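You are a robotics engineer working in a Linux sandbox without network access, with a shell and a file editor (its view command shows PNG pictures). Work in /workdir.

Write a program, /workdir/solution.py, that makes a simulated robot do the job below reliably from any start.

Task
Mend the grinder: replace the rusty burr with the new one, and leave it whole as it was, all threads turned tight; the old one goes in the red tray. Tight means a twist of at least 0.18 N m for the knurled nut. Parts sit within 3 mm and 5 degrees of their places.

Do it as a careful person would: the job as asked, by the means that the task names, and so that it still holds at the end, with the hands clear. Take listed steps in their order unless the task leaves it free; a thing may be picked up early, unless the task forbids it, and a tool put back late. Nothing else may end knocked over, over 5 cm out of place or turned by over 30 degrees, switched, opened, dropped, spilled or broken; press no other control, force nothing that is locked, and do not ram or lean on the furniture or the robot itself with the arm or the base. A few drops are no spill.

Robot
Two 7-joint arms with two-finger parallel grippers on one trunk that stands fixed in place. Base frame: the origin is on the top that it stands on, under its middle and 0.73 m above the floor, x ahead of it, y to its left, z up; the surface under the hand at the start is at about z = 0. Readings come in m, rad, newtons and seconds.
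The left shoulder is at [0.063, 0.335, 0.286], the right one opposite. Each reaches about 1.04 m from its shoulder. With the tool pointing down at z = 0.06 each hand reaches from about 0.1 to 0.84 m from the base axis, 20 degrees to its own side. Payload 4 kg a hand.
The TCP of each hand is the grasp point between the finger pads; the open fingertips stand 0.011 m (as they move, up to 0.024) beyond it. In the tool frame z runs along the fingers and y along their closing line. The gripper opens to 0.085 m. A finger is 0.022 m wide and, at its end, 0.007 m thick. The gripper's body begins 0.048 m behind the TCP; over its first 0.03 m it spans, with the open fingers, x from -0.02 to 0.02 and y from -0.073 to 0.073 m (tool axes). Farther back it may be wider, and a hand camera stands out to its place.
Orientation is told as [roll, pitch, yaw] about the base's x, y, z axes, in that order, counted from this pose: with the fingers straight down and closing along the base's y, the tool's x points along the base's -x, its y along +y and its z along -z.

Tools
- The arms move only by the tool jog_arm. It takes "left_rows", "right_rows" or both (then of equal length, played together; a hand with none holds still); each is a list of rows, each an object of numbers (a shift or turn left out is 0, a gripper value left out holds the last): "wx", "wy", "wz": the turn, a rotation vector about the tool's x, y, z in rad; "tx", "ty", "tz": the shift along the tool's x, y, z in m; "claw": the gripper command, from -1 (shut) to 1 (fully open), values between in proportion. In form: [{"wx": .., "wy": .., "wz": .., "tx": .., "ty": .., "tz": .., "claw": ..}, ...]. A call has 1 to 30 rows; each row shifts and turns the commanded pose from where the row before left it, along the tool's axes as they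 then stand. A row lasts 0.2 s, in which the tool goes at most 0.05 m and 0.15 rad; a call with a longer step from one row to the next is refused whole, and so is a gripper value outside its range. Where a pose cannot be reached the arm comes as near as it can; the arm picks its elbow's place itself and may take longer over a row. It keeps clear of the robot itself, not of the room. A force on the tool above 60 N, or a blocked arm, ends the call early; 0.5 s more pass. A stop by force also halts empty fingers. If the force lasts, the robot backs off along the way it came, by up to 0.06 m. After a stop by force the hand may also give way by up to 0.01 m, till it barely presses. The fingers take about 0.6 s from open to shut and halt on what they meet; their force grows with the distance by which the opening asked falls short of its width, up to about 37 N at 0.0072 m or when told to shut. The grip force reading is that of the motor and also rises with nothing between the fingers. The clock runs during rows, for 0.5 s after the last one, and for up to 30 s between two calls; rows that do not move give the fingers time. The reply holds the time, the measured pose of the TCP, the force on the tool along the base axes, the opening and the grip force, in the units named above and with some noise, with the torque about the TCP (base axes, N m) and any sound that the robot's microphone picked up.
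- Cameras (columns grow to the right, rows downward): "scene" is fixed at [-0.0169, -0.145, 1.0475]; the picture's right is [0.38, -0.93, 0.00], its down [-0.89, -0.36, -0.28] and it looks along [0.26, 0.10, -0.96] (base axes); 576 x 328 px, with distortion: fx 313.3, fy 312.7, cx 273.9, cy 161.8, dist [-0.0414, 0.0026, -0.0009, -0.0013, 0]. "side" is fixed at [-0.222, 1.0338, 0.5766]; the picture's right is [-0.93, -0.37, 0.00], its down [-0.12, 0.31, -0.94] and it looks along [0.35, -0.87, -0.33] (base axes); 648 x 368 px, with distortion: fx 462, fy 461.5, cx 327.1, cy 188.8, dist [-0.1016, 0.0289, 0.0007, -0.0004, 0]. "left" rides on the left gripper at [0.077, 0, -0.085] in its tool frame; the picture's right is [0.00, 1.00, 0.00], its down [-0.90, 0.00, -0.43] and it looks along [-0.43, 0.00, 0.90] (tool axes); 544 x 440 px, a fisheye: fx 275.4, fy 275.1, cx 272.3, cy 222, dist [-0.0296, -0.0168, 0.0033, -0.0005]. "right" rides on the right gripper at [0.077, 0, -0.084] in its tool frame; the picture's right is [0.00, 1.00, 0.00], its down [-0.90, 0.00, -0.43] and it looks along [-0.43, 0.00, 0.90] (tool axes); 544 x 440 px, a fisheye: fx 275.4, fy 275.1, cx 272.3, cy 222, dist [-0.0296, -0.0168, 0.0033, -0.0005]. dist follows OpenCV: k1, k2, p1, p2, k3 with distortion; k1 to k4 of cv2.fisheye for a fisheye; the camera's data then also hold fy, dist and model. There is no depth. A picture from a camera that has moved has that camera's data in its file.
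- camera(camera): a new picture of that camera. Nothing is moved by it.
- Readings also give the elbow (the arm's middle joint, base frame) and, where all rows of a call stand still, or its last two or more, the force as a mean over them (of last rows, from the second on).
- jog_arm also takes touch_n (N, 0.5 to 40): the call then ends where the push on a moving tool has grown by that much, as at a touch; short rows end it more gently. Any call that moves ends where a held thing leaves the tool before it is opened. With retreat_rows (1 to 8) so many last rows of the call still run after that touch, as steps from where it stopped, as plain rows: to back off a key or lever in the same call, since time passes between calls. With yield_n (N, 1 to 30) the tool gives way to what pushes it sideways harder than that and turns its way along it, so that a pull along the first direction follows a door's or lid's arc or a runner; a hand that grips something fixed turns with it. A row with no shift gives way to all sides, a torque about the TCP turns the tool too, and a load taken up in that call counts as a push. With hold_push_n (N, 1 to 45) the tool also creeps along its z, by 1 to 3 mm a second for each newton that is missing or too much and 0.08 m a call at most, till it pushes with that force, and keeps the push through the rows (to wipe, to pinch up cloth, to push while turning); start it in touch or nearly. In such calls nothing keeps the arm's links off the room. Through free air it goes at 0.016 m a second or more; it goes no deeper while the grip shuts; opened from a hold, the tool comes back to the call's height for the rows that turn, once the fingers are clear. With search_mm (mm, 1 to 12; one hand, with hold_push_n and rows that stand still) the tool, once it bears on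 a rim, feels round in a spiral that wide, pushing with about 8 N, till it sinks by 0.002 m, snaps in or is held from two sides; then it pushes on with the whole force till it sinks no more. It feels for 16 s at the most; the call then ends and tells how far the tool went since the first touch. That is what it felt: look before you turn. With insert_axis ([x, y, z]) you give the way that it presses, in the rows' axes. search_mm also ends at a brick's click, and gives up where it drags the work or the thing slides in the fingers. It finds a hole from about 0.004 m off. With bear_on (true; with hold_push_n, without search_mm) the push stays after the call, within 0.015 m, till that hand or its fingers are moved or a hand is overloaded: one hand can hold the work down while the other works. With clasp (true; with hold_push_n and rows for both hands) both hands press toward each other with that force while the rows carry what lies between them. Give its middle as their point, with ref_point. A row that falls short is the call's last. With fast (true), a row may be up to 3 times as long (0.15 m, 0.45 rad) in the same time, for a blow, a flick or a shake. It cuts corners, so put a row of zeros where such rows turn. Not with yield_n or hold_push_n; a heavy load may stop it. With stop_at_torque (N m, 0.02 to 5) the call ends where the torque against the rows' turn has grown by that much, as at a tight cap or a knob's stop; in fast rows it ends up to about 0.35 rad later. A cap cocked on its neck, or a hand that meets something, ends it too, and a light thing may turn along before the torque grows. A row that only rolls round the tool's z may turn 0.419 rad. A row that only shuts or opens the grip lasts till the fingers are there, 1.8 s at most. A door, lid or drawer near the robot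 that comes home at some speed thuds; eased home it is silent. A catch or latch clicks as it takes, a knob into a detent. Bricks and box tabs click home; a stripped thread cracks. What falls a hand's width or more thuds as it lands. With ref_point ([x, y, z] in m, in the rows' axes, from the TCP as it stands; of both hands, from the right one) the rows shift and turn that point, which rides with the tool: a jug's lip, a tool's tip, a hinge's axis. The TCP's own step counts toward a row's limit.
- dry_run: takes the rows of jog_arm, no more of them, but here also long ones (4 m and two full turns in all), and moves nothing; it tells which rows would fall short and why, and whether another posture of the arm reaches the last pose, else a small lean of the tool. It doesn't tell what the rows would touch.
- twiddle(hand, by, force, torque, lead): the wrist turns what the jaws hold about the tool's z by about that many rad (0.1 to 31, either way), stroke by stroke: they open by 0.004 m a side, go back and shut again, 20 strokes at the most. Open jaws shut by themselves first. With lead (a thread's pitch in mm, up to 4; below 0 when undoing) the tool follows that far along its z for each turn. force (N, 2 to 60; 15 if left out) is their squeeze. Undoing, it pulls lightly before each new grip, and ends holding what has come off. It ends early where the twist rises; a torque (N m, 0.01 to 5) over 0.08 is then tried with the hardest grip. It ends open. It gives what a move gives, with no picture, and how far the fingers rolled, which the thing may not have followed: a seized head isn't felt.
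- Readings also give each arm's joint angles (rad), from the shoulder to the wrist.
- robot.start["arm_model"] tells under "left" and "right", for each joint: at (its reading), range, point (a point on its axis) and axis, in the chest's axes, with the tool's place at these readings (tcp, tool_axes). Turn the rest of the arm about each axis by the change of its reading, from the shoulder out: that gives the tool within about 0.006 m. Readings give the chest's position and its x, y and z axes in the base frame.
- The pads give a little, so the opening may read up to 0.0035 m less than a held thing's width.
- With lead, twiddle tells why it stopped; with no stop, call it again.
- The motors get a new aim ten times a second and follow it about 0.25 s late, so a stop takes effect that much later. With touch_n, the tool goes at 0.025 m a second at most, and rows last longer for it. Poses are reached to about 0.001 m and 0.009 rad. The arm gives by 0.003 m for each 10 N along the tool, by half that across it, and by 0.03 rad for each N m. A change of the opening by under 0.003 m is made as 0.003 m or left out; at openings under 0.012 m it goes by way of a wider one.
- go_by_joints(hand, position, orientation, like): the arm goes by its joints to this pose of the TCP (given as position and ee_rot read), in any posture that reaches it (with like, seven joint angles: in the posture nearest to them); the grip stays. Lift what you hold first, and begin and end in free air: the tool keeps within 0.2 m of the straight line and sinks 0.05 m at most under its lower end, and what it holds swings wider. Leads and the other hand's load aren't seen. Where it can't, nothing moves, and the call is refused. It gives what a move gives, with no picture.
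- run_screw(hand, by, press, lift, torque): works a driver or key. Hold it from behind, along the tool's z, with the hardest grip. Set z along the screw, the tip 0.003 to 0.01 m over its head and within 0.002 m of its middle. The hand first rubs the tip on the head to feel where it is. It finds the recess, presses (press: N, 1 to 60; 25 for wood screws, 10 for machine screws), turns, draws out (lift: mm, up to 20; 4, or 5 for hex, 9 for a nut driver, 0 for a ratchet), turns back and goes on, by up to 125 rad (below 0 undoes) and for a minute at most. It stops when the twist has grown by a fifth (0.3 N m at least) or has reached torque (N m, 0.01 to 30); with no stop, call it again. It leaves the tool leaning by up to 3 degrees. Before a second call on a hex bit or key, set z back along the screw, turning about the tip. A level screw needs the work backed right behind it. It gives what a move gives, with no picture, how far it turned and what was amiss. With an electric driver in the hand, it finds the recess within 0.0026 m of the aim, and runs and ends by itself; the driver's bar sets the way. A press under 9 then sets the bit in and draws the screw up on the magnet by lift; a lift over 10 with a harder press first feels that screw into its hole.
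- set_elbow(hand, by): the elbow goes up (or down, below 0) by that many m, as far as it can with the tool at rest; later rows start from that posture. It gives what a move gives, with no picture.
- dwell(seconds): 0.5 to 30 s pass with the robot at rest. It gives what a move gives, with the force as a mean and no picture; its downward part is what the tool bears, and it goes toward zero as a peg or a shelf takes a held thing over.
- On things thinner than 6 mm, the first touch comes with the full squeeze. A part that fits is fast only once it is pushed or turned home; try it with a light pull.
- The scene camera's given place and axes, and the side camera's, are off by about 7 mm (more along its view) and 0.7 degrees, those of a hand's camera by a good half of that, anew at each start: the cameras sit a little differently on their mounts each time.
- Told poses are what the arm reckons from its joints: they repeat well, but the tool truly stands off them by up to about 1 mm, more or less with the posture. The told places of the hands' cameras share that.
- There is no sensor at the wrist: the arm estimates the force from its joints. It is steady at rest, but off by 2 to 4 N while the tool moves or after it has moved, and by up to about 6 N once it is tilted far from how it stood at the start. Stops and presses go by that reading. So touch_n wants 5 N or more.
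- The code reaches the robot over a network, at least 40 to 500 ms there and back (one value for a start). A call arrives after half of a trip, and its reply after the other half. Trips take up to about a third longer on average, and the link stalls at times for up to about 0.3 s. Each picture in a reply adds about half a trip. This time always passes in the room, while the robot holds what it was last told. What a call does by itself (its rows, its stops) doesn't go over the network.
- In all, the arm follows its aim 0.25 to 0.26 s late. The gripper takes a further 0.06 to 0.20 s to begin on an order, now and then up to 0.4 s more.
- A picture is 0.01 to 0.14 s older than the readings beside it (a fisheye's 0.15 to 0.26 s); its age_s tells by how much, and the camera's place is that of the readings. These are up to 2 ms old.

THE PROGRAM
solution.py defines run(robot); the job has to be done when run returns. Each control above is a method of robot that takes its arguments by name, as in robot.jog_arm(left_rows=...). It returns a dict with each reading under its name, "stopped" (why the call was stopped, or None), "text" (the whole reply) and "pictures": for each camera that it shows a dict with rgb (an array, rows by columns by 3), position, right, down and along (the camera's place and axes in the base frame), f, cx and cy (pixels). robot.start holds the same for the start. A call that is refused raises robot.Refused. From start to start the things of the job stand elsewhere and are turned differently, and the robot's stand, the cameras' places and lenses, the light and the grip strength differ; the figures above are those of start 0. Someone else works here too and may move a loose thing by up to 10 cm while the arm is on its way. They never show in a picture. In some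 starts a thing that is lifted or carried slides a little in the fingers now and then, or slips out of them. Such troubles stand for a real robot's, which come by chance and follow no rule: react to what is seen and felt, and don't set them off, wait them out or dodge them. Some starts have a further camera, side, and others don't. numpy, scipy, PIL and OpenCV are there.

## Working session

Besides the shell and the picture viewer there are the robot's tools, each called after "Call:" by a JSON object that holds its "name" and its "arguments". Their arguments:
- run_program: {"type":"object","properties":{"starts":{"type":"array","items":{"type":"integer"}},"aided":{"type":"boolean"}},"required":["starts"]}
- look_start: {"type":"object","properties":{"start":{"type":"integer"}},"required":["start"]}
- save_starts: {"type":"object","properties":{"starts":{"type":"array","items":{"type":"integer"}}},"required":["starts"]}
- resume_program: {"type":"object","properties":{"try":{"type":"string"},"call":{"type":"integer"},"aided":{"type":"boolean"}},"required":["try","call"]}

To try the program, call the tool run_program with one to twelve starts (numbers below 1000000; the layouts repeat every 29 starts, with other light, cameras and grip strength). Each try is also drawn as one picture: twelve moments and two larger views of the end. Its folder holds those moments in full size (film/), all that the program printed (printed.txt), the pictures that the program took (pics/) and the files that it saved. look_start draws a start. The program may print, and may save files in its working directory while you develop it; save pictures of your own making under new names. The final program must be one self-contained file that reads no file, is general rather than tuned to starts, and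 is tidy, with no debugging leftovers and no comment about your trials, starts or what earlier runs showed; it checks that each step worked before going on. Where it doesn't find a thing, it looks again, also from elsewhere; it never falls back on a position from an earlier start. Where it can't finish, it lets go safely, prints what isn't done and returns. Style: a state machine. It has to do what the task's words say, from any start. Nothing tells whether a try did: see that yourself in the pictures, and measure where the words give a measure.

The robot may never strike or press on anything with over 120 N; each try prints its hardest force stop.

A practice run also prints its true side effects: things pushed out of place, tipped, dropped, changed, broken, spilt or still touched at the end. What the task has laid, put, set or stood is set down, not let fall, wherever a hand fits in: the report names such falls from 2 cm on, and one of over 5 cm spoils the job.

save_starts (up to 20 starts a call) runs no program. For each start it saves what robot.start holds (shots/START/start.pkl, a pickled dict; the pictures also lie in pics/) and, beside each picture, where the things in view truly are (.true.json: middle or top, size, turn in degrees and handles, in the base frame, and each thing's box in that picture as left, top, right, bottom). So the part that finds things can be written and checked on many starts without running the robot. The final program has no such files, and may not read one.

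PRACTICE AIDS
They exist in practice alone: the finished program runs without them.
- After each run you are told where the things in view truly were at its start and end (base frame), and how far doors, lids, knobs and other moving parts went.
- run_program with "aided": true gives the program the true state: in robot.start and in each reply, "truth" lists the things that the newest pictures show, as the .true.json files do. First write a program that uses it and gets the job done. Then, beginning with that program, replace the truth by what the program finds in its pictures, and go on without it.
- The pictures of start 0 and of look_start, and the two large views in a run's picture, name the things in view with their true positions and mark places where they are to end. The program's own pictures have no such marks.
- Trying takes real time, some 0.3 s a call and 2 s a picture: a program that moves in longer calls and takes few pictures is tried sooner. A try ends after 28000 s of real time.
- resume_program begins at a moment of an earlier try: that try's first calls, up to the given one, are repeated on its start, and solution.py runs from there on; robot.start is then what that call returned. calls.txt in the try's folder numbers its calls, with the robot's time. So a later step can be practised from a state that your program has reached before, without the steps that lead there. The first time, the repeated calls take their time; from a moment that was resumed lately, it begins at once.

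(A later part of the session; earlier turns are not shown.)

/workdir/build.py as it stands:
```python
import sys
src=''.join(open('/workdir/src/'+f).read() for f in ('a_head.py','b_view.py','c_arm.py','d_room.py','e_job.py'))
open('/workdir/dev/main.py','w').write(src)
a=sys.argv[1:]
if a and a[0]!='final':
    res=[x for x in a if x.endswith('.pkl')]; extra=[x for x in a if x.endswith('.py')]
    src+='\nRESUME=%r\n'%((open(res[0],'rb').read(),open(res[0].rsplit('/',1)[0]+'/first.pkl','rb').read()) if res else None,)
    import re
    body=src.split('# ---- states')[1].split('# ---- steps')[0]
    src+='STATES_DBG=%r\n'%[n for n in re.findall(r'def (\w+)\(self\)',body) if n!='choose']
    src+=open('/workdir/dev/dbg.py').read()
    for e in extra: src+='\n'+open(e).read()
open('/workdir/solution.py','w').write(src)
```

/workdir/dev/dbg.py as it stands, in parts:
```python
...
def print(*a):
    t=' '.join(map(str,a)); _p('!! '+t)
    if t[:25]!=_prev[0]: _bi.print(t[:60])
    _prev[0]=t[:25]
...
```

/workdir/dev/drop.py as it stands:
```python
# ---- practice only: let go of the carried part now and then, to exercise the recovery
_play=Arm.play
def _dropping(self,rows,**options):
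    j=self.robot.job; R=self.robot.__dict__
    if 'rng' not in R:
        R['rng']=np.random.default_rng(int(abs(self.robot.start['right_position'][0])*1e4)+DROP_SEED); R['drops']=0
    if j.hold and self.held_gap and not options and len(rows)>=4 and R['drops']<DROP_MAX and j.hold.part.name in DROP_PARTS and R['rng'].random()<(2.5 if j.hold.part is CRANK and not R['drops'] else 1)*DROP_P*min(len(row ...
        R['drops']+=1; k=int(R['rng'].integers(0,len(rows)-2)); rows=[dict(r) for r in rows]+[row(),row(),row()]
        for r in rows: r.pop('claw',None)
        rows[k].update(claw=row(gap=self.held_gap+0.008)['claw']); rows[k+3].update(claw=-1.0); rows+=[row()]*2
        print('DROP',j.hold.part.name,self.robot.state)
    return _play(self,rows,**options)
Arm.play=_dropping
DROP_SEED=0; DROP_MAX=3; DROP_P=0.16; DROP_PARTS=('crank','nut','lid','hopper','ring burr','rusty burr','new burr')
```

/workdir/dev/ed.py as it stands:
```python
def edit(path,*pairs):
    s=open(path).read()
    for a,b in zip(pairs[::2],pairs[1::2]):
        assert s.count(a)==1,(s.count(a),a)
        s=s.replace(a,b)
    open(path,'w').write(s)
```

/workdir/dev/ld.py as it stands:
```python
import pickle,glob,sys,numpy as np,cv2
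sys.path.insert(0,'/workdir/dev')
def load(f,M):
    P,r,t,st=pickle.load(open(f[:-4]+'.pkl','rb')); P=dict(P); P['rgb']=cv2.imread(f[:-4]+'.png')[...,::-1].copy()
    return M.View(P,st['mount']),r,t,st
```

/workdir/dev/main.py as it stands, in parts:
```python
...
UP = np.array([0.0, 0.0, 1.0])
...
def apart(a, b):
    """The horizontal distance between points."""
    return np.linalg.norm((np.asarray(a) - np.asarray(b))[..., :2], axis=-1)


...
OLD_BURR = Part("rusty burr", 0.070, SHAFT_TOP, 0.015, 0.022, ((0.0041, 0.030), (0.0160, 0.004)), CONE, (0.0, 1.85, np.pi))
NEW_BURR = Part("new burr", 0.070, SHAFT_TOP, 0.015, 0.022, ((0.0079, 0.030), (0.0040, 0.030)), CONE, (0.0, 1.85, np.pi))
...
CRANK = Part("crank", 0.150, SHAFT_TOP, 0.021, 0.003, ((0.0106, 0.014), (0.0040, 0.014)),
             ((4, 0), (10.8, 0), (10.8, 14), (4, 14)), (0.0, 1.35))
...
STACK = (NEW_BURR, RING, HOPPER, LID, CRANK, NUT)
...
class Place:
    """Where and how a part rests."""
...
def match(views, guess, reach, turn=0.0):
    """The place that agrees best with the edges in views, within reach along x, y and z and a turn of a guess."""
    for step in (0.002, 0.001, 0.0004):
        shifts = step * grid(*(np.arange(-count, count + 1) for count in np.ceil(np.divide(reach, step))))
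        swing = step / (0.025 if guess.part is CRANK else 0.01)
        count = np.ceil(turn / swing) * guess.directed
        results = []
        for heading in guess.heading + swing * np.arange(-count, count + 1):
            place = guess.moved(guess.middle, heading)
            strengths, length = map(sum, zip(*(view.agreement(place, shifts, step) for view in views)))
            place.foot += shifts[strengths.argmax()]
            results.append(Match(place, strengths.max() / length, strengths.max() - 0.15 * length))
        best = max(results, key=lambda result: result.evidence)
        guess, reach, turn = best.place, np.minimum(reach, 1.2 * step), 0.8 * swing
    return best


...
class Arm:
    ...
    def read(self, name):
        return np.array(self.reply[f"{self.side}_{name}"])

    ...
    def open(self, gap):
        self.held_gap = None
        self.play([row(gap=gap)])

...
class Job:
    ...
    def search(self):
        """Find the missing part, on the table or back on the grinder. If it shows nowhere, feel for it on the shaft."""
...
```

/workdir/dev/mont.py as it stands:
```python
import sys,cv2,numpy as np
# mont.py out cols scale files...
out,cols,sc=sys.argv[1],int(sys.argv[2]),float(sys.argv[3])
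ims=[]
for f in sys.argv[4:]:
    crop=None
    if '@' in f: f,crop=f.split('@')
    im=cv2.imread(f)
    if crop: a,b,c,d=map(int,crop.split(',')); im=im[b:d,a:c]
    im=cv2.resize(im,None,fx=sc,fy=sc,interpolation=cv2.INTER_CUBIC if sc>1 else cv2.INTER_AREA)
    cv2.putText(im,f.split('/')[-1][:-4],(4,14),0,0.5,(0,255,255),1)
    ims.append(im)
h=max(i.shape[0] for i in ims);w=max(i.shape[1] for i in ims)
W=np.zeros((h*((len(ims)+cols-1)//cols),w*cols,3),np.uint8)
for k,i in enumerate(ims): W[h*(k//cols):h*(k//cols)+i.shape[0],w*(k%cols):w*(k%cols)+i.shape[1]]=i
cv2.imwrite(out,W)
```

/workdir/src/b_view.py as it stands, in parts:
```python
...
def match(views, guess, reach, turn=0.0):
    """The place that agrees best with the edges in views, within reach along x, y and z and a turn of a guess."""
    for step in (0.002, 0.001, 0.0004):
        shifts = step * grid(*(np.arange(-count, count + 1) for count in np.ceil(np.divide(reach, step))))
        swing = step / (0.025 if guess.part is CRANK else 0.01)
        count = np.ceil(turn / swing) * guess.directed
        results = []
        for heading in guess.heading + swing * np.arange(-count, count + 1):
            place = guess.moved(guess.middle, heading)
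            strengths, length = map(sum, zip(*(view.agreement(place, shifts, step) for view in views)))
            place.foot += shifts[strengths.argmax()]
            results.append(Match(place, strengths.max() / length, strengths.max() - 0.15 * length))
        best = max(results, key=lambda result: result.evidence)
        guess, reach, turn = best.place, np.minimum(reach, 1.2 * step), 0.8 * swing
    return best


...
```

View /workdir/runs/022_start41/film.png

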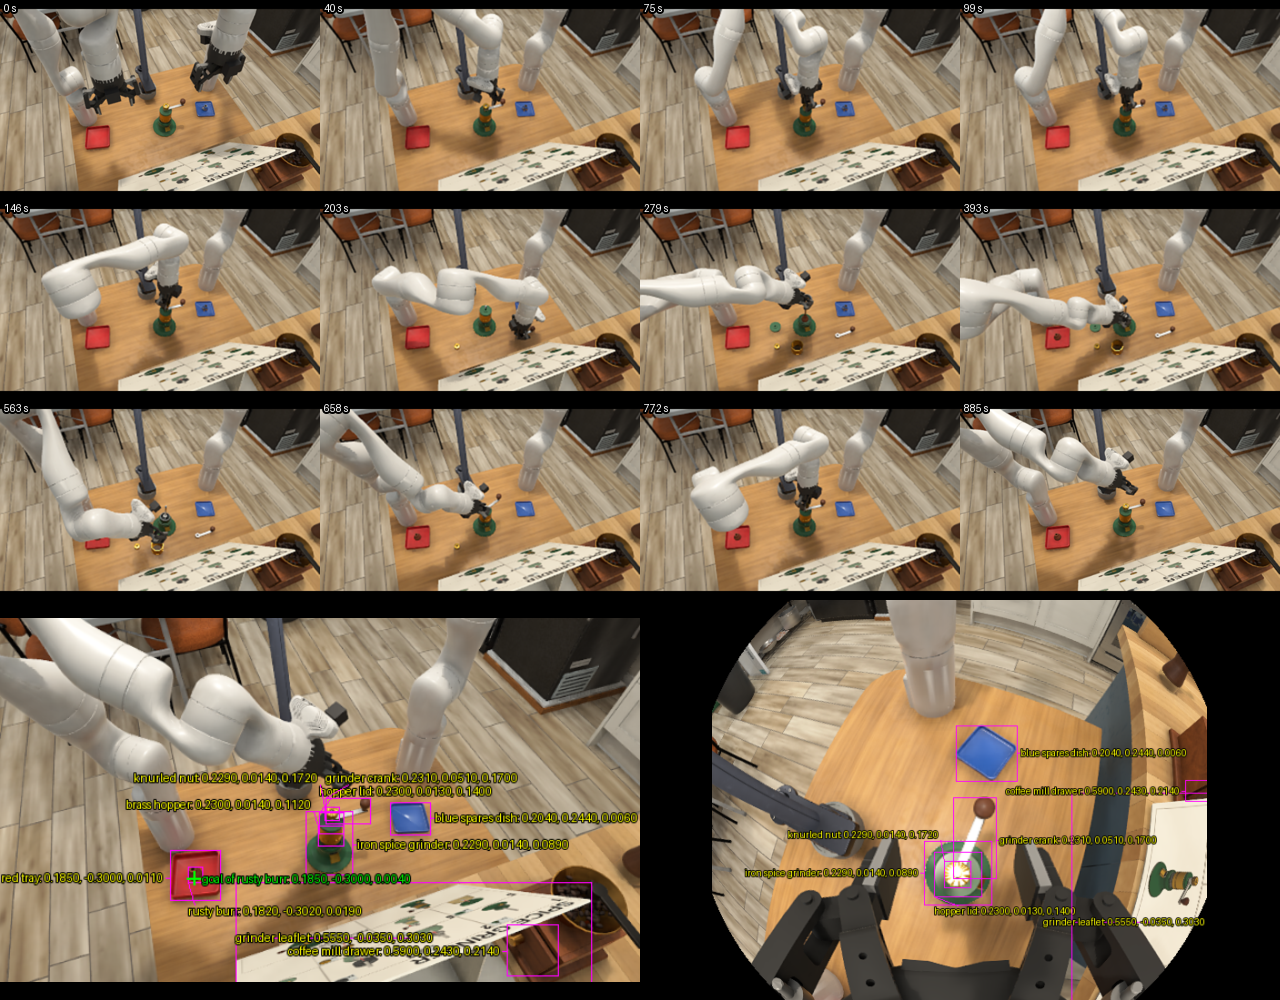

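```bash
cd /workdir && python - <<'E'
import sys; sys.path.insert(0,'/workdir/dev')
from ld import *
import main as M
from main import *
for f in ('v024','v025'):
    v,r,t,st=load(f'runs/022_start40/{f}.pkl',M)
    print(st['lying']['new burr'],[(x['name'],x['centre']) for x in t if 'new' in x['name'] or 'dish' in x['name']])
    for c in (st['lying']['new burr'][0],np.array([0.214,0.282,0.004])):
      for reach in (0.024,0.004):
        m=match([v],Place(NEW_BURR,c.copy()),(reach,reach,0),0.3); print(f,reach,(m.place.foot*1e3).round(1),round(m.quality,2),round(m.evidence))
E
python dev/mont.py /tmp/m.png 2 1.0 runs/022_start40/v024.png runs/022_start40/v025.png; grep -h "close_look new" runs/02[012]*/log.txt | awk '{print $NF}' | sort | uniq -c
```

```text
(array([0.21267516, 0.2708031 , 0.004     ]), 0.0, 0.0) [('new burr', [0.214, 0.282, 0.019]), ('blue spares dish', [0.214, 0.282, 0.006])]
v024 0.024 [231.3 254.8   4. ] 0.21 9
v024 0.004 [213.3 279.    4. ] 0.15 -1
v024 0.024 [214.  281.6   4. ] 0.4 35
v024 0.004 [214.  281.6   4. ] 0.4 35
(array([0.23154601, 0.25389248, 0.004     ]), 0.0, 0.0) [('new burr', [0.214, 0.282, 0.019]), ('blue spares dish', [0.214, 0.282, 0.006])]
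v025 0.024 [240.5 252.3   4. ] 0.17 3
v025 0.004 [239.3 251.1   4. ] 0.16 1
v025 0.024 [214.  281.4   4. ] 0.36 28
v025 0.004 [214.  281.4   4. ] 0.36 28
      1 q0.21
      1 q0.37
      3 q0.39
      3 q0.40
     13 q0.41
      4 q0.42
      6 q0.43
      4 q0.44
      3 q0.45
      1 q0.47
      1 q0.49
```

View /tmp/m.png

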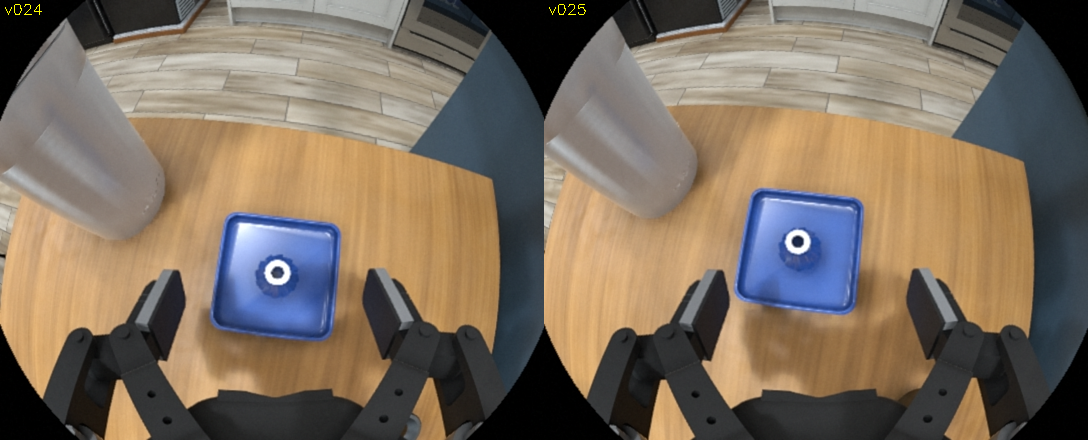

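```bash
cd /workdir && cat > /tmp/m1.py <<'E'
import sys,re,time; sys.path.insert(0,'/workdir/dev')
from ld import *
import main as M
from main import *
import inspect as I, collections
src=I.getsource(M.match)
ns=dict(M.__dict__); exec(src.replace('(0.002, 0.001, 0.0004)','(0.002, 0.001, 0.0004)[not guess.directed:]'),ns); m2=ns['match']
P={p.name:p for p in (OLD_BURR,*STACK)}
rng=np.random.default_rng(0); R=collections.defaultdict(lambda:[0,0,0,0.,0.]); Q=collections.defaultdict(list)
for lf in sorted(glob.glob('runs/02[12]*/log.txt')):
    L=open(lf).read().split('\n')
    for i,l in enumerate(L):
        m=re.search(r'close_look ([a-z ]+) \[(.*)\] h(-?\d+) .* q(.*)',l)
        if not m or float(m[4])<0.25: continue
        tag=[re.search(r'v\d\d\d',x) for x in L[i-2:i]]; tag=[x for x in tag if x][-1][0]
        v,r,t,st=load(lf[:-7]+tag+'.pkl',M); part=P[m[1]]
        if part is CRANK: continue
        foot=np.array(eval(m[2]))/1e3-UP*part.height/2
        for k in range(4):
            g=foot+np.r_[rng.uniform(-.015,.015,2),0]; R[m[1]][0]+=1
            for j,f in enumerate((match,m2)):
                t0=time.time(); s=f([v],Place(part,g.copy()),(.024,.024,0),.3); R[m[1]][3+j]+=time.time()-t0
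                R[m[1]][1+j]+=apart(s.place.foot,foot)>0.002
            Q[m[1]].append(s.quality)
for k,v in R.items(): print(k,'n',v[0],'miss old',v[1],'new',v[2],'s/call %.2f %.2f'%(v[3]/v[0],v[4]/v[0]),'min q %.2f'%min(Q[k]))
E
python /tmp/m1.py
```

```text
new burr n 128 miss old 1 new 0 s/call 0.03 0.04 min q 0.38
ring burr n 84 miss old 0 new 0 s/call 0.04 0.07 min q 0.31
hopper n 84 miss old 0 new 0 s/call 0.05 0.11 min q 0.32
lid n 88 miss old 0 new 0 s/call 0.04 0.06 min q 0.34
nut n 88 miss old 0 new 0 s/call 0.02 0.03 min q 0.26
```

```bash
cd /workdir && python - <<'E'
import sys; sys.path.insert(0,'dev')
from ed import edit
edit('src/b_view.py','for step in (0.002, 0.001, 0.0004):','for step in (0.002, 0.001, 0.0004) if guess.directed else (0.001, 0.0004):')
E
sed -i 's/DROP_SEED=0; DROP_MAX=3; DROP_P=0.16/DROP_SEED=1; DROP_MAX=2; DROP_P=0.13/' dev/drop.py && cp -r src /tmp/src_run022 && python build.py dbg dev/drop.py
```

```text
(no output)
```

Call:
{"name": "run_program", "arguments": {"starts": [45,46,47,48,49,50,51,52], "aided": true}}

```text
start 45: the program ran to its end; ended at 1127 s after 530 calls; force stops 0; side effects: none; picture: runs/023_start45/film.png
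truly, at the start (base frame, m): iron spice grinder middle [0.289, 0.103, 0.089], turned 90.0 degrees; new burr middle [0.197, 0.246, 0.019], turned -87.0 degrees; ring burr middle [0.289, 0.103, 0.082], turned 90.0 degrees; brass hopper middle [0.289, 0.103, 0.112], turned 90.0 degrees; hopper lid middle [0.289, 0.103, 0.14], turned 90.0 degrees; grinder crank middle [0.289, 0.14, 0.17], turned 90.0 degrees; knurled nut middle [0.289, 0.103, 0.172], turned 90.0 degrees; scrap top [0.192, -0.282, 0.004], turned -107.0 degrees; grinder leaflet middle [0.557, -0.025, 0.303], turned -90.0 degrees; coffee mill crank middle [0.648, 0.27, 0.358], turned to -0.0 degrees (shut 0.0, open 360.0); coffee mill drawer middle [0.59, 0.243, 0.214], slid to -0.0 (shut 0.0, open 0.07); coffee mill middle [0.59, 0.27, 0.253], turned 0.0 degrees; sponge middle [0.72, 0.17, 0.186], turned 170.0 degrees; pepper mill crank middle [0.585, 0.51, 0.314], turned to 0.0 degrees (shut 0.0, open 360.0); pepper mill middle [0.55, 0.51, 0.23], turned 0.0 degrees; blue spares dish middle [0.197, 0.246, 0.006], turned -87.0 degrees
truly, at the end (base frame, m): iron spice grinder middle [0.29, 0.102, 0.089], turned 90.0 degrees; new burr middle [0.29, 0.103, 0.085], turned -51.0 degrees; ring burr middle [0.29, 0.102, 0.082], turned 90.0 degrees; brass hopper middle [0.29, 0.102, 0.112], turned 91.0 degrees; hopper lid middle [0.29, 0.102, 0.14], turned 103.0 degrees; grinder crank middle [0.288, 0.14, 0.17], turned 92.0 degrees; knurled nut middle [0.29, 0.102, 0.172], turned -116.0 degrees; rusty burr middle [0.188, -0.283, 0.019], turned 129.0 degrees; scrap top [0.192, -0.282, 0.004], turned -107.0 degrees; grinder leaflet middle [0.557, -0.025, 0.303], turned -90.0 degrees; coffee mill drawer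 middle [0.59, 0.243, 0.214], slid to -0.0 (shut 0.0, open 0.07); blue spares dish middle [0.197, 0.246, 0.006], turned -87.0 degrees; coffee mill middle [0.59, 0.27, 0.253], turned 0.0 degrees; coffee mill crank middle [0.648, 0.27, 0.358], turned to -0.0 degrees (shut 0.0, open 360.0)
truly, parts that move: coffee mill crank turns from 0 (shut) to 360 (open) degrees: -0 at the start, -0 to -0 on the way, -0 at the end; coffee mill drawer slides from 0 (shut) to 70 (open) mm: -0 at the start, -0 to -0 on the way, -0 at the end; pepper mill crank turns from 0 (shut) to 360 (open) degrees: 0 at the start, 0 to 0 on the way, 0 at the end
DROP crank put_aside
put_aside: the part left the fingers
DROP lid take_off
take_off: the part left the fingers
fit: the part left the fingers
done

start 46: the program ran to its end; ended at 1357 s after 815 calls; force stops 0; side effects: sg burr old was dropped, not set down; picture: runs/023_start46/film.png
truly, at the start (base frame, m): iron spice grinder middle [0.247, 0.116, 0.089], turned 90.0 degrees; new burr middle [0.203, 0.246, 0.019], turned -88.0 degrees; ring burr middle [0.247, 0.116, 0.082], turned 90.0 degrees; brass hopper middle [0.247, 0.116, 0.112], turned 90.0 degrees; hopper lid middle [0.247, 0.116, 0.14], turned 90.0 degrees; grinder crank middle [0.247, 0.154, 0.17], turned 90.0 degrees; knurled nut middle [0.247, 0.116, 0.172], turned 90.0 degrees; scrap top [0.203, -0.282, 0.004], turned -70.0 degrees; grinder leaflet middle [0.557, -0.025, 0.303], turned -90.0 degrees; coffee mill drawer middle [0.59, 0.243, 0.214], slid to -0.0 (shut 0.0, open 0.07); coffee mill middle [0.59, 0.27, 0.253], turned 0.0 degrees; coffee mill crank middle [0.648, 0.27, 0.358], turned to -0.0 degrees (shut 0.0, open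 360.0); pepper mill crank middle [0.585, 0.51, 0.314], turned to 0.0 degrees (shut 0.0, open 360.0); pepper mill middle [0.55, 0.51, 0.23], turned 0.0 degrees; sponge middle [0.72, 0.17, 0.186], turned 170.0 degrees; blue spares dish middle [0.203, 0.246, 0.006], turned -88.0 degrees
truly, at the end (base frame, m): iron spice grinder middle [0.247, 0.116, 0.089], turned 90.0 degrees; new burr middle [0.203, 0.246, 0.019], turned -88.0 degrees; ring burr middle [0.311, -0.138, 0.012], turned 90.0 degrees; brass hopper middle [0.231, -0.08, 0.025], turned 100.0 degrees; hopper lid middle [0.33, 0.279, 0.01], turned 81.0 degrees; grinder crank middle [0.304, -0.023, 0.02], turned 99.0 degrees; knurled nut middle [0.21, 0.0, 0.008], turned -98.0 degrees; rusty burr middle [0.32, -0.137, 0.029], turned -19.0 degrees; scrap top [0.203, -0.282, 0.004], turned -70.0 degrees; grinder leaflet middle [0.557, -0.025, 0.303], turned -90.0 degrees; coffee mill drawer middle [0.59, 0.243, 0.214], slid to -0.0 (shut 0.0, open 0.07); red tray middle [0.203, -0.282, 0.011], turned -70.0 degrees; coffee mill middle [0.59, 0.27, 0.253], turned 0.0 degrees; blue spares dish middle [0.203, 0.246, 0.006], turned -88.0 degrees
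truly, parts that move: coffee mill drawer slides from 0 (shut) to 70 (open) mm: -0 at the start, -0 to -0 on the way, -0 at the end; coffee mill crank turns from 0 (shut) to 360 (open) degrees: -0 at the start, -0 to -0 on the way, -0 at the end; pepper mill crank turns from 0 (shut) to 360 (open) degrees: 0 at the start, 0 to 0 on the way, 0 at the end
DROP rusty burr discard
discard: the part left the fingers
DROP rusty burr discard
discard: the part left the fingers
search: the fingers shut to 8 mm, not 15 mm
not finished, as the rusty burr cannot be found and taken; l

start 47: the program ran to its end; ended at 1212 s after 566 calls; force stops 0; side effects: none; picture: runs/023_start47/film.png
truly, at the start (base frame, m): iron spice grinder middle [0.217, 0.01, 0.089], turned 94.0 degrees; new burr middle [0.207, 0.258, 0.019], turned -115.0 degrees; ring burr middle [0.217, 0.01, 0.082], turned 94.0 degrees; brass hopper middle [0.217, 0.01, 0.112], turned 94.0 degrees; hopper lid middle [0.217, 0.01, 0.14], turned 94.0 degrees; grinder crank middle [0.215, 0.048, 0.17], turned 94.0 degrees; knurled nut middle [0.217, 0.01, 0.172], turned 94.0 degrees; scrap top [0.201, -0.298, 0.004], turned -72.0 degrees; grinder leaflet middle [0.557, -0.025, 0.303], turned -90.0 degrees; coffee mill drawer middle [0.59, 0.243, 0.214], slid to -0.0 (shut 0.0, open 0.07); coffee mill middle [0.59, 0.27, 0.253], turned 0.0 degrees; coffee mill crank middle [0.648, 0.27, 0.358], turned to -0.0 degrees (shut 0.0, open 360.0); red tray middle [0.201, -0.298, 0.011], turned -72.0 degrees; blue spares dish middle [0.207, 0.258, 0.006], turned -115.0 degrees
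truly, at the end (base frame, m): iron spice grinder middle [0.217, 0.01, 0.089], turned 94.0 degrees; new burr middle [0.218, 0.01, 0.085], turned -116.0 degrees; ring burr middle [0.217, 0.01, 0.082], turned 94.0 degrees; brass hopper middle [0.217, 0.01, 0.112], turned 89.0 degrees; hopper lid middle [0.217, 0.01, 0.14], turned 97.0 degrees; grinder crank middle [0.215, 0.047, 0.17], turned 94.0 degrees; knurled nut middle [0.217, 0.01, 0.172], turned -133.0 degrees; rusty burr middle [0.198, -0.299, 0.019], turned 129.0 degrees; scrap top [0.201, -0.298, 0.004], turned -72.0 degrees; grinder leaflet middle [0.557, -0.025, 0.303], turned -90.0 degrees; blue spares dish middle [0.207, 0.258, 0.006], turned -115.0 degrees; red tray middle [0.201, -0.298, 0.011], turned -72.0 degrees
truly, parts that move: coffee mill drawer slides from 0 (shut) to 70 (open) mm: -0 at the start, -0 to -0 on the way, -0 at the end; coffee mill crank turns from 0 (shut) to 360 (open) degrees: -0 at the start, -0 to -0 on the way, -0 at the end; pepper mill crank turns from 0 (shut) to 360 (open) degrees: 0 at the start, 0 to 0 on the way, 0 at the end
DROP crank put_aside
put_aside: the part left the fingers
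DROP lid take_off
take_off: the part left the fingers
inspect: the arm does not get to its pose
done

start 48: the program ran to its end; ended at 1225 s after 537 calls; force stops 0; side effects: none; picture: runs/023_start48/film.png
truly, at the start (base frame, m): iron spice grinder middle [0.277, 0.051, 0.089], turned 68.0 degrees; new burr middle [0.219, 0.224, 0.019], turned -109.0 degrees; ring burr middle [0.277, 0.051, 0.082], turned 68.0 degrees; brass hopper middle [0.277, 0.051, 0.112], turned 68.0 degrees; hopper lid middle [0.277, 0.051, 0.14], turned 68.0 degrees; grinder crank middle [0.291, 0.086, 0.17], turned 68.0 degrees; knurled nut middle [0.277, 0.051, 0.172], turned 68.0 degrees; scrap top [0.191, -0.272, 0.004], turned -88.0 degrees; coffee mill drawer middle [0.59, 0.243, 0.214], slid to -0.0 (shut 0.0, open 0.07); coffee mill middle [0.59, 0.27, 0.253], turned 0.0 degrees; coffee mill crank middle [0.648, 0.27, 0.358], turned to -0.0 degrees (shut 0.0, open 360.0); grinder leaflet middle [0.557, -0.025, 0.303], turned -90.0 degrees; sponge middle [0.72, 0.17, 0.186], turned 170.0 degrees; pepper mill crank middle [0.585, 0.51, 0.314], turned to 0.0 degrees (shut 0.0, open 360.0); pepper mill middle [0.55, 0.51, 0.23], turned 0.0 degrees; blue spares dish middle [0.219, 0.224, 0.006], turned -109.0 degrees
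truly, at the end (base frame, m): iron spice grinder middle [0.278, 0.052, 0.089], turned 69.0 degrees; new burr middle [0.278, 0.052, 0.085], turned -139.0 degrees; ring burr middle [0.278, 0.052, 0.082], turned 67.0 degrees; brass hopper middle [0.278, 0.051, 0.112], turned 69.0 degrees; hopper lid middle [0.278, 0.051, 0.14], turned 66.0 degrees; grinder crank middle [0.291, 0.086, 0.17], turned 69.0 degrees; knurled nut middle [0.278, 0.052, 0.172], turned -160.0 degrees; rusty burr middle [0.19, -0.274, 0.019], turned 109.0 degrees; scrap top [0.191, -0.272, 0.004], turned -88.0 degrees; grinder leaflet middle [0.557, -0.025, 0.303], turned -90.0 degrees; blue spares dish middle [0.219, 0.224, 0.006], turned -109.0 degrees; coffee mill drawer middle [0.59, 0.243, 0.214], slid to -0.0 (shut 0.0, open 0.07); coffee mill middle [0.59, 0.27, 0.253], turned 0.0 degrees; coffee mill crank middle [0.648, 0.27, 0.358], turned to -0.0 degrees (shut 0.0, open 360.0)
truly, parts that move: coffee mill drawer slides from 0 (shut) to 70 (open) mm: -0 at the start, -0 to -0 on the way, -0 at the end; coffee mill crank turns from 0 (shut) to 360 (open) degrees: -0 at the start, -0 to -0 on the way, -0 at the end; pepper mill crank turns from 0 (shut) to 360 (open) degrees: 0 at the start, 0 to 0 on the way, 0 at the end
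DROP nut put_aside
put_aside: the part left the fingers
DROP crank put_aside
put_aside: the part left the fingers
done

start 49: the program ran to its end; ended at 1091 s after 501 calls; force stops 0; side effects: none; picture: runs/023_start49/film.png
truly, at the start (base frame, m): iron spice grinder middle [0.284, 0.1, 0.089], turned 118.0 degrees; new burr middle [0.215, 0.26, 0.019], turned -96.0 degrees; ring burr middle [0.284, 0.1, 0.082], turned 118.0 degrees; brass hopper middle [0.284, 0.1, 0.112], turned 118.0 degrees; hopper lid middle [0.284, 0.1, 0.14], turned 118.0 degrees; grinder crank middle [0.266, 0.134, 0.17], turned 118.0 degrees; knurled nut middle [0.284, 0.1, 0.172], turned 118.0 degrees; scrap top [0.209, -0.259, 0.004], turned -100.0 degrees; grinder leaflet middle [0.557, -0.025, 0.303], turned -90.0 degrees; coffee mill crank middle [0.648, 0.27, 0.358], turned to -0.0 degrees (shut 0.0, open 360.0); coffee mill drawer middle [0.59, 0.243, 0.214], slid to -0.0 (shut 0.0, open 0.07); coffee mill middle [0.59, 0.27, 0.253], turned 0.0 degrees; pepper mill crank middle [0.585, 0.51, 0.314], turned to 0.0 degrees (shut 0.0, open 360.0); blue spares dish middle [0.215, 0.26, 0.006], turned -96.0 degrees; pepper mill middle [0.55, 0.51, 0.23], turned 0.0 degrees
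truly, at the end (base frame, m): iron spice grinder middle [0.284, 0.101, 0.089], turned 118.0 degrees; new burr middle [0.285, 0.101, 0.085], turned -65.0 degrees; ring burr middle [0.285, 0.101, 0.082], turned 123.0 degrees; brass hopper middle [0.285, 0.101, 0.112], turned 113.0 degrees; hopper lid middle [0.284, 0.101, 0.14], turned 59.0 degrees; grinder crank middle [0.268, 0.134, 0.17], turned 115.0 degrees; knurled nut middle [0.284, 0.101, 0.172], turned -101.0 degrees; rusty burr middle [0.205, -0.26, 0.019], turned 159.0 degrees; scrap top [0.209, -0.259, 0.004], turned -100.0 degrees; grinder leaflet middle [0.557, -0.025, 0.303], turned -90.0 degrees; coffee mill drawer middle [0.59, 0.243, 0.214], slid to -0.0 (shut 0.0, open 0.07); blue spares dish middle [0.215, 0.26, 0.006], turned -96.0 degrees; coffee mill middle [0.59, 0.27, 0.253], turned 0.0 degrees; coffee mill crank middle [0.648, 0.27, 0.358], turned to -0.0 degrees (shut 0.0, open 360.0)
truly, parts that move: coffee mill crank turns from 0 (shut) to 360 (open) degrees: -0 at the start, -0 to -0 on the way, -0 at the end; coffee mill drawer slides from 0 (shut) to 70 (open) mm: -0 at the start, -0 to -0 on the way, -0 at the end; pepper mill crank turns from 0 (shut) to 360 (open) degrees: 0 at the start, 0 to 0 on the way, 0 at the end
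DROP crank put_aside
put_aside: the part left the fingers
DROP lid put_aside
put_aside: the part left the fingers
done

start 50: the program ran to its end; ended at 1477 s after 705 calls; force stops 0; side effects: sg crank on the floor; picture: runs/023_start50/film.png
truly, at the start (base frame, m): iron spice grinder middle [0.248, 0.044, 0.089], turned 90.0 degrees; new burr middle [0.191, 0.279, 0.019], turned -91.0 degrees; ring burr middle [0.248, 0.044, 0.082], turned 90.0 degrees; brass hopper middle [0.248, 0.044, 0.112], turned 90.0 degrees; hopper lid middle [0.248, 0.044, 0.14], turned 90.0 degrees; grinder crank middle [0.248, 0.082, 0.17], turned 90.0 degrees; knurled nut middle [0.248, 0.044, 0.172], turned 90.0 degrees; scrap top [0.192, -0.267, 0.004], turned -105.0 degrees; grinder leaflet middle [0.557, -0.025, 0.303], turned -90.0 degrees; coffee mill crank middle [0.648, 0.27, 0.358], turned to -0.0 degrees (shut 0.0, open 360.0); coffee mill drawer middle [0.59, 0.243, 0.214], slid to -0.0 (shut 0.0, open 0.07); coffee mill middle [0.59, 0.27, 0.253], turned 0.0 degrees; red tray middle [0.192, -0.267, 0.011], turned -105.0 degrees; sponge middle [0.72, 0.17, 0.186], turned 170.0 degrees
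truly, at the end (base frame, m): iron spice grinder middle [0.247, 0.044, 0.089], turned 90.0 degrees; new burr middle [0.191, 0.279, 0.019], turned -91.0 degrees; ring burr middle [0.247, 0.045, 0.082], turned 90.0 degrees; brass hopper middle [0.247, 0.045, 0.112], turned 90.0 degrees; hopper lid middle [0.247, 0.045, 0.141], turned 90.0 degrees; grinder crank middle [0.424, 0.119, -0.707], turned 27.0 degrees; knurled nut middle [0.23, -0.079, 0.008], turned -72.0 degrees; scrap top [0.192, -0.267, 0.004], turned -105.0 degrees; grinder leaflet middle [0.557, -0.025, 0.303], turned -90.0 degrees; coffee mill drawer middle [0.59, 0.243, 0.214], slid to -0.0 (shut 0.0, open 0.07); red tray middle [0.192, -0.267, 0.011], turned -105.0 degrees; coffee mill middle [0.59, 0.27, 0.253], turned 0.0 degrees
truly, parts that move: coffee mill crank turns from 0 (shut) to 360 (open) degrees: -0 at the start, -0 to -0 on the way, -0 at the end; coffee mill drawer slides from 0 (shut) to 70 (open) mm: -0 at the start, -0 to -0 on the way, -0 at the end; pepper mill crank turns from 0 (shut) to 360 (open) degrees: 0 at the start, 0 to 0 on the way, 0 at the end
DROP crank put_aside
put_aside: the part left the fingers
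search: the fingers shut to 8 mm, not 21 mm
search: the arm does not get to its pose
search: the fingers shut to 8 mm, not 21 mm
not finished, as the crank cannot be found and taken; left t

start 51: the program ran to its end; ended at 793 s after 453 calls; force stops 0; side effects: none; picture: runs/023_start51/film.png
truly, at the start (base frame, m): iron spice grinder middle [0.308, 0.056, 0.089], turned 69.0 degrees; new burr middle [0.27, 0.232, 0.019], turned -107.0 degrees; ring burr middle [0.308, 0.056, 0.082], turned 69.0 degrees; brass hopper middle [0.308, 0.056, 0.112], turned 69.0 degrees; hopper lid middle [0.308, 0.056, 0.14], turned 69.0 degrees; grinder crank middle [0.321, 0.091, 0.17], turned 69.0 degrees; knurled nut middle [0.308, 0.056, 0.172], turned 69.0 degrees; scrap top [0.192, -0.283, 0.004], turned -83.0 degrees; grinder leaflet middle [0.607, -0.025, 0.303], turned -90.0 degrees; coffee mill drawer middle [0.64, 0.243, 0.214], slid to -0.0 (shut 0.0, open 0.07); coffee mill crank middle [0.698, 0.27, 0.358], turned to -0.0 degrees (shut 0.0, open 360.0); coffee mill middle [0.64, 0.27, 0.253], turned 0.0 degrees; red tray middle [0.192, -0.283, 0.011], turned -83.0 degrees; blue spares dish middle [0.27, 0.232, 0.006], turned -107.0 degrees
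truly, at the end (base frame, m): iron spice grinder middle [0.307, 0.056, 0.089], turned 69.0 degrees; new burr middle [0.307, 0.056, 0.085], turned -135.0 degrees; ring burr middle [0.307, 0.057, 0.082], turned 68.0 degrees; brass hopper middle [0.307, 0.056, 0.112], turned 70.0 degrees; hopper lid middle [0.307, 0.056, 0.14], turned 69.0 degrees; grinder crank middle [0.321, 0.09, 0.17], turned 68.0 degrees; knurled nut middle [0.307, 0.056, 0.172], turned -142.0 degrees; rusty burr middle [0.199, -0.288, 0.019], turned 126.0 degrees; scrap top [0.192, -0.283, 0.004], turned -83.0 degrees; grinder leaflet middle [0.607, -0.025, 0.303], turned -90.0 degrees; blue spares dish middle [0.27, 0.232, 0.006], turned -107.0 degrees; coffee mill drawer middle [0.64, 0.243, 0.214], slid to -0.0 (shut 0.0, open 0.07); coffee mill middle [0.64, 0.27, 0.253], turned 0.0 degrees; coffee mill crank middle [0.698, 0.27, 0.358], turned to -0.0 degrees (shut 0.0, open 360.0)
truly, parts that move: coffee mill drawer slides from 0 (shut) to 70 (open) mm: -0 at the start, -0 to -0 on the way, -0 at the end; coffee mill crank turns from 0 (shut) to 360 (open) degrees: -0 at the start, -0 to -0 on the way, -0 at the end
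DROP lid put_aside
put_aside: the part left the fingers
DROP ring burr take_off
take_off: the part left the fingers
done

start 52: the program ran to its end; ended at 1076 s after 549 calls; force stops 0; side effects: none; picture: runs/023_start52/film.png
truly, at the start (base frame, m): iron spice grinder middle [0.231, 0.012, 0.089], turned 97.0 degrees; new burr middle [0.226, 0.203, 0.019], turned -95.0 degrees; ring burr middle [0.231, 0.012, 0.082], turned 97.0 degrees; brass hopper middle [0.231, 0.012, 0.112], turned 97.0 degrees; hopper lid middle [0.231, 0.012, 0.14], turned 97.0 degrees; grinder crank middle [0.226, 0.05, 0.17], turned 97.0 degrees; knurled nut middle [0.231, 0.012, 0.172], turned 97.0 degrees; scrap top [0.209, -0.279, 0.004], turned -94.0 degrees; grinder leaflet middle [0.557, -0.025, 0.303], turned -90.0 degrees; coffee mill crank middle [0.648, 0.27, 0.358], turned to -0.0 degrees (shut 0.0, open 360.0); coffee mill drawer middle [0.59, 0.243, 0.214], slid to -0.0 (shut 0.0, open 0.07); coffee mill middle [0.59, 0.27, 0.253], turned 0.0 degrees
truly, at the end (base frame, m): iron spice grinder middle [0.23, 0.012, 0.089], turned 97.0 degrees; new burr middle [0.23, 0.012, 0.085], turned -91.0 degrees; ring burr middle [0.23, 0.011, 0.082], turned 98.0 degrees; brass hopper middle [0.23, 0.011, 0.112], turned 87.0 degrees; hopper lid middle [0.23, 0.012, 0.14], turned 102.0 degrees; grinder crank middle [0.226, 0.049, 0.17], turned 97.0 degrees; knurled nut middle [0.23, 0.012, 0.172], turned -129.0 degrees; rusty burr middle [0.206, -0.281, 0.019], turned 136.0 degrees; scrap top [0.209, -0.279, 0.004], turned -94.0 degrees; grinder leaflet middle [0.557, -0.025, 0.303], turned -90.0 degrees; blue spares dish middle [0.226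, 0.203, 0.006], turned -95.0 degrees; red tray middle [0.209, -0.279, 0.011], turned -94.0 degrees; coffee mill drawer middle [0.59, 0.243, 0.214], slid to -0.0 (shut 0.0, open 0.07)
truly, parts that move: coffee mill crank turns from 0 (shut) to 360 (open) degrees: -0 at the start, -0 to -0 on the way, -0 at the end; coffee mill drawer slides from 0 (shut) to 70 (open) mm: -0 at the start, -0 to -0 on the way, -0 at the end; pepper mill crank turns from 0 (shut) to 360 (open) degrees: 0 at the start, 0 to 0 on the way, 0 at the end
DROP crank put_aside
put_aside: the part left the fingers
DROP new burr fit
fit: the part left the fingers
done
```

```bash
cd /workdir; grep -n -B16 -A14 '!! inspect' runs/023_start47/log.txt | cut -c1-230; echo; grep -n -B12 -A3 '!! search: the arm' runs/023_start50/log.txt | cut -c1-230; echo; grep -E "grinder crank\[|^==|!!" runs/023_start50/log.txt | head -12 | cut -c1-160
```

```text
613-  #526 1037s 2  [217.3,10.2,191.9] h95 t0 F[-2,0,0] g35.9 q[2.1,0.7,1.6,-1.8]
614-  #527 1038s 2  [217.6,9.1,191.6] h95 t0 F[-2,-1,0] g35.9 q[2.1,0.7,1.6,-1.8]
615-  #528 1039s 2  [217.5,9.1,192.5] h95 t0 F[-1,0,0] g35.9 q[2.1,0.7,1.6,-1.8]
616-  #529 1040s 2  [217.5,9.4,191.4] h95 t0 F[-2,0,0] g35.9 q[2.1,0.7,1.6,-1.8]
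617-  #530 1086s twid {hand: right,by: 6.283185307179586,force: 25,torque: 0.3,lead: 1.25} [217.1,9.6,190.5] h-86 t0 F[-3,0,0] g40.9 q[1.4,0.3,0.3,0.6] >>fingers rolled: 6.283 | strokes: 4
618-  #531 1119s twid {hand: right,by: 6.283185307179586,force: 25,torque: 0.3,lead: 1.25} [216.6,10.0,187.8] h126 t-0 F[-2,0,-1] g40.9 q[1.8,0.4,0.8,-1.7] STOP:fingers rolled: 6.056 | strokes: 4 | stopped: the twist at the wrist 
619-  #532 1131s twid {hand: right,by: 6.283185307179586,force: 25,torque: 0.3,lead: 1.25} [216.9,9.6,187.8] h123 t-0 F[-2,-1,0] g38.8 q[1.8,0.4,0.8,-1.8] STOP:fingers rolled: 0.035 | strokes: 2 | stopped: the twist at the wrist r
620-== inspect held=None top=nut call 532
621-  #533 1131s 1  [217.4,9.7,227.4] h123 t-0 F[-2,-1,-1] g38.8 q[1.8,0.3,0.9,-1.8]
622-  #534 1137s 23  [217.1,9.7,227.2] h-61 t-0 F[-3,0,0] g38.8 q[1.4,0.2,0.3,1.0]
623-  #535 1140s 23  [216.1,9.8,227.2] h55 t-0 F[-2,0,0] g38.8 q[1.4,0.2,0.3,3.0] >>right hand out of reach,approached as far as the arm can: row 15 (row 15: joint 5,7 at its end (1 is at the shoulder); short by 0.0 m and 0.07 rad
624-  #536 1142s 9  [216.0,9.7,227.1] h55 t-0 F[-2,-1,0] g0.0 q[1.4,0.2,0.3,3.1] >>right hand out of reach,approached as far as the arm can: row 1 (row 1: joint 5,7 at its end (1 is at the shoulder); short by 0.001 m and 0.122 rad
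625-  #537 1142s 7  [216.0,9.6,227.1] h55 t-0 F[-2,-1,0] g0.0 q[1.4,0.2,0.3,3.1] >>right hand out of reach,approached as far as the arm can: row 1 (row 1: joint 5,7 at its end (1 is at the shoulder); short by 0.001 m and 0.122 rad
626-  #538 1143s 7  [216.0,9.6,227.1] h55 t-0 F[-2,-1,0] g0.0 q[1.4,0.2,0.3,3.1] >>right hand out of reach,approached as far as the arm can: row 1 (row 1: joint 5,7 at its end (1 is at the shoulder); short by 0.001 m and 0.122 rad
627-  #539 1144s 7  [216.0,9.7,227.1] h55 t-0 F[-2,-1,0] g0.0 q[1.4,0.2,0.3,3.1] >>right hand out of reach,approached as far as the arm can: row 1 (row 1: joint 5,7 at its end (1 is at the shoulder); short by 0.001 m and 0.122 rad
628-  #540 1145s 7  [216.0,9.7,227.1] h55 t-0 F[-2,-1,0] g0.0 q[1.4,0.2,0.3,3.1] >>right hand out of reach,approached as far as the arm can: row 1 (row 1: joint 5,7 at its end (1 is at the shoulder); short by 0.001 m and 0.122 rad
629:!! inspect: the arm does not get to its pose
630-== recover held=None top=nut call 540
631-  #541 1146s 1  [216.0,9.7,227.1] h55 t-0 F[-2,-1,0] g47.7 q[1.4,0.2,0.3,3.1]
632-  #542 1147s 3  [215.6,10.4,300.2] h55 t-0 F[-3,-1,-1] g47.7 q[1.5,0.2,0.5,3.1]
633-  #543 1158s go_b  [319.8,-40.1,340.3] h111 t0 F[-2,1,0] g47.7 q[0.8,0.2,-0.1,1.1]
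634-== screw_on held=None top=nut call 543
635-  #544 1160s 6  [217.2,8.7,226.4] h115 t0 F[-1,-1,1] g47.7 q[1.0,0.3,-0.1,0.8]
636-  #545 1161s 2  [217.6,9.9,217.9] h115 t0 F[-2,0,1] g0.0 q[1.0,0.3,-0.1,0.8]
637-  #546 1165s 23 {touch_n: 7} [217.9,9.8,203.7] h115 t0 F[-2,-1,0] g0.0 q[1.0,0.3,-0.1,0.8] TOUCH
638-  #547 1166s 1  [217.7,9.5,211.6] h115 t0 F[-2,0,0] g0.0 q[1.0,0.3,-0.1,0.8]
639-   .nut_height -0.18
640-== tighten held=None top=nut call 547
641-  #548 1167s 1  [217.6,9.5,211.7] h115 t0 F[-2,0,0] g35.9 q[1.0,0.3,-0.1,0.8]
642-  #549 1168s 1  [217.8,9.5,211.6] h94 t0 F[-3,-1,-1] g35.9 q[1.2,0.3,0.1,0.6]
643-  #550 1169s 3  [216.8,9.5,191.6] h94 t-0 F[-2,0,1] g35.9 q[1.2,0.3,0.1,0.6]

202-  #186 420s 5  [259.8,292.4,228.2] h110 t42 F[-1,-1,0] g85.3 q[0.8,0.6,-0.4,1.4]
203-  #187 422s 8  [260.0,291.2,226.0] h110 t-9 F[0,1,1] g85.3 q[1.3,1.2,0.2,0.7]
204-  #188 424s 5  [259.6,292.0,100.0] h110 t-11 F[0,0,0] g85.3 q[1.3,1.2,0.2,0.6]
205-  #189 v031
206-   .resting crank [207.0,318.6,9.8] h-90 l77 s1.5 q0.26 e47
207-  #190 459s 5  [259.4,289.9,216.1] h110 t-11 F[0,0,0] g85.3 q[1.3,1.2,1.4,0.7] >>right hand out of reach,approached as far as the arm can: row 4 (row 4: joint 4,6 at its end (1 is at the shoulder); short by 0.012 m and 0.0 rad
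208-  #191 462s 15  [250.3,124.2,224.1] h35 t-3 F[1,0,-1] g85.3 q[1.9,1.1,1.7,0.3] >>right hand out of reach,approached as far as the arm can: row 10 (row 10: the arm would meet the robots body; short by 0.009 m and 0.07 rad)
209-  #192 463s 6  [250.5,124.1,223.8] h35 t-3 F[1,0,-1] g43.1 q[1.8,1.1,1.7,0.3] >>right hand out of reach,approached as far as the arm can: row 1 (row 1: the arm would meet the robots body; short by 0.016 m and 0.122 rad)
210-  #193 464s 5  [250.5,124.1,223.8] h35 t-3 F[1,0,-1] g43.1 q[1.9,1.1,1.7,0.3] >>right hand out of reach,approached as far as the arm can: row 1 (row 1: the arm would meet the robots body; short by 0.014 m and 0.105 rad)
211-  #194 464s 5  [250.5,124.1,223.8] h35 t-3 F[1,0,-1] g43.1 q[1.8,1.1,1.7,0.3] >>right hand out of reach,approached as far as the arm can: row 1 (row 1: the arm would meet the robots body; short by 0.014 m and 0.105 rad)
212-  #195 465s 5  [250.5,124.1,223.8] h35 t-3 F[1,0,-1] g43.1 q[1.9,1.1,1.7,0.3] >>right hand out of reach,approached as far as the arm can: row 1 (row 1: the arm would meet the robots body; short by 0.014 m and 0.105 rad)
213-  #196 466s 5  [250.5,124.1,223.8] h35 t-3 F[1,0,-1] g43.1 q[1.8,1.1,1.7,0.3] >>right hand out of reach,approached as far as the arm can: row 1 (row 1: the arm would meet the robots body; short by 0.014 m and 0.105 rad)
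214:!! search: the arm does not get to its pose
215-== recover held=None top=lid call 196
216-  #197 467s 1  [250.5,124.1,223.8] h35 t-3 F[1,0,-1] g43.1 q[1.9,1.1,1.7,0.3]
217-  #198 468s 3  [250.7,123.6,300.2] h35 t-3 F[0,-1,-1] g43.1 q[1.8,0.9,1.5,0.1]

== survey held=None top=nut call 0
== calibrate held=None top=nut call 10
== unscrew held=None top=nut call 25
== put_aside held=nut top=crank call 70
== take_off held=None top=crank call 78
== put_aside held=crank top=lid call 89
!! DROP crank put_aside
!! put_aside: the part left the fingers
== recover held=crank top=lid call 91
== search held=None top=lid call 94
  #96 v012 grinder crank[0.424,0.119,-0.707] y27.0 t177; knurled nut[0.23,-0.079,0.008] y-72.0 t0;
!! search: the fingers shut to 8 mm,not 21 mm
```

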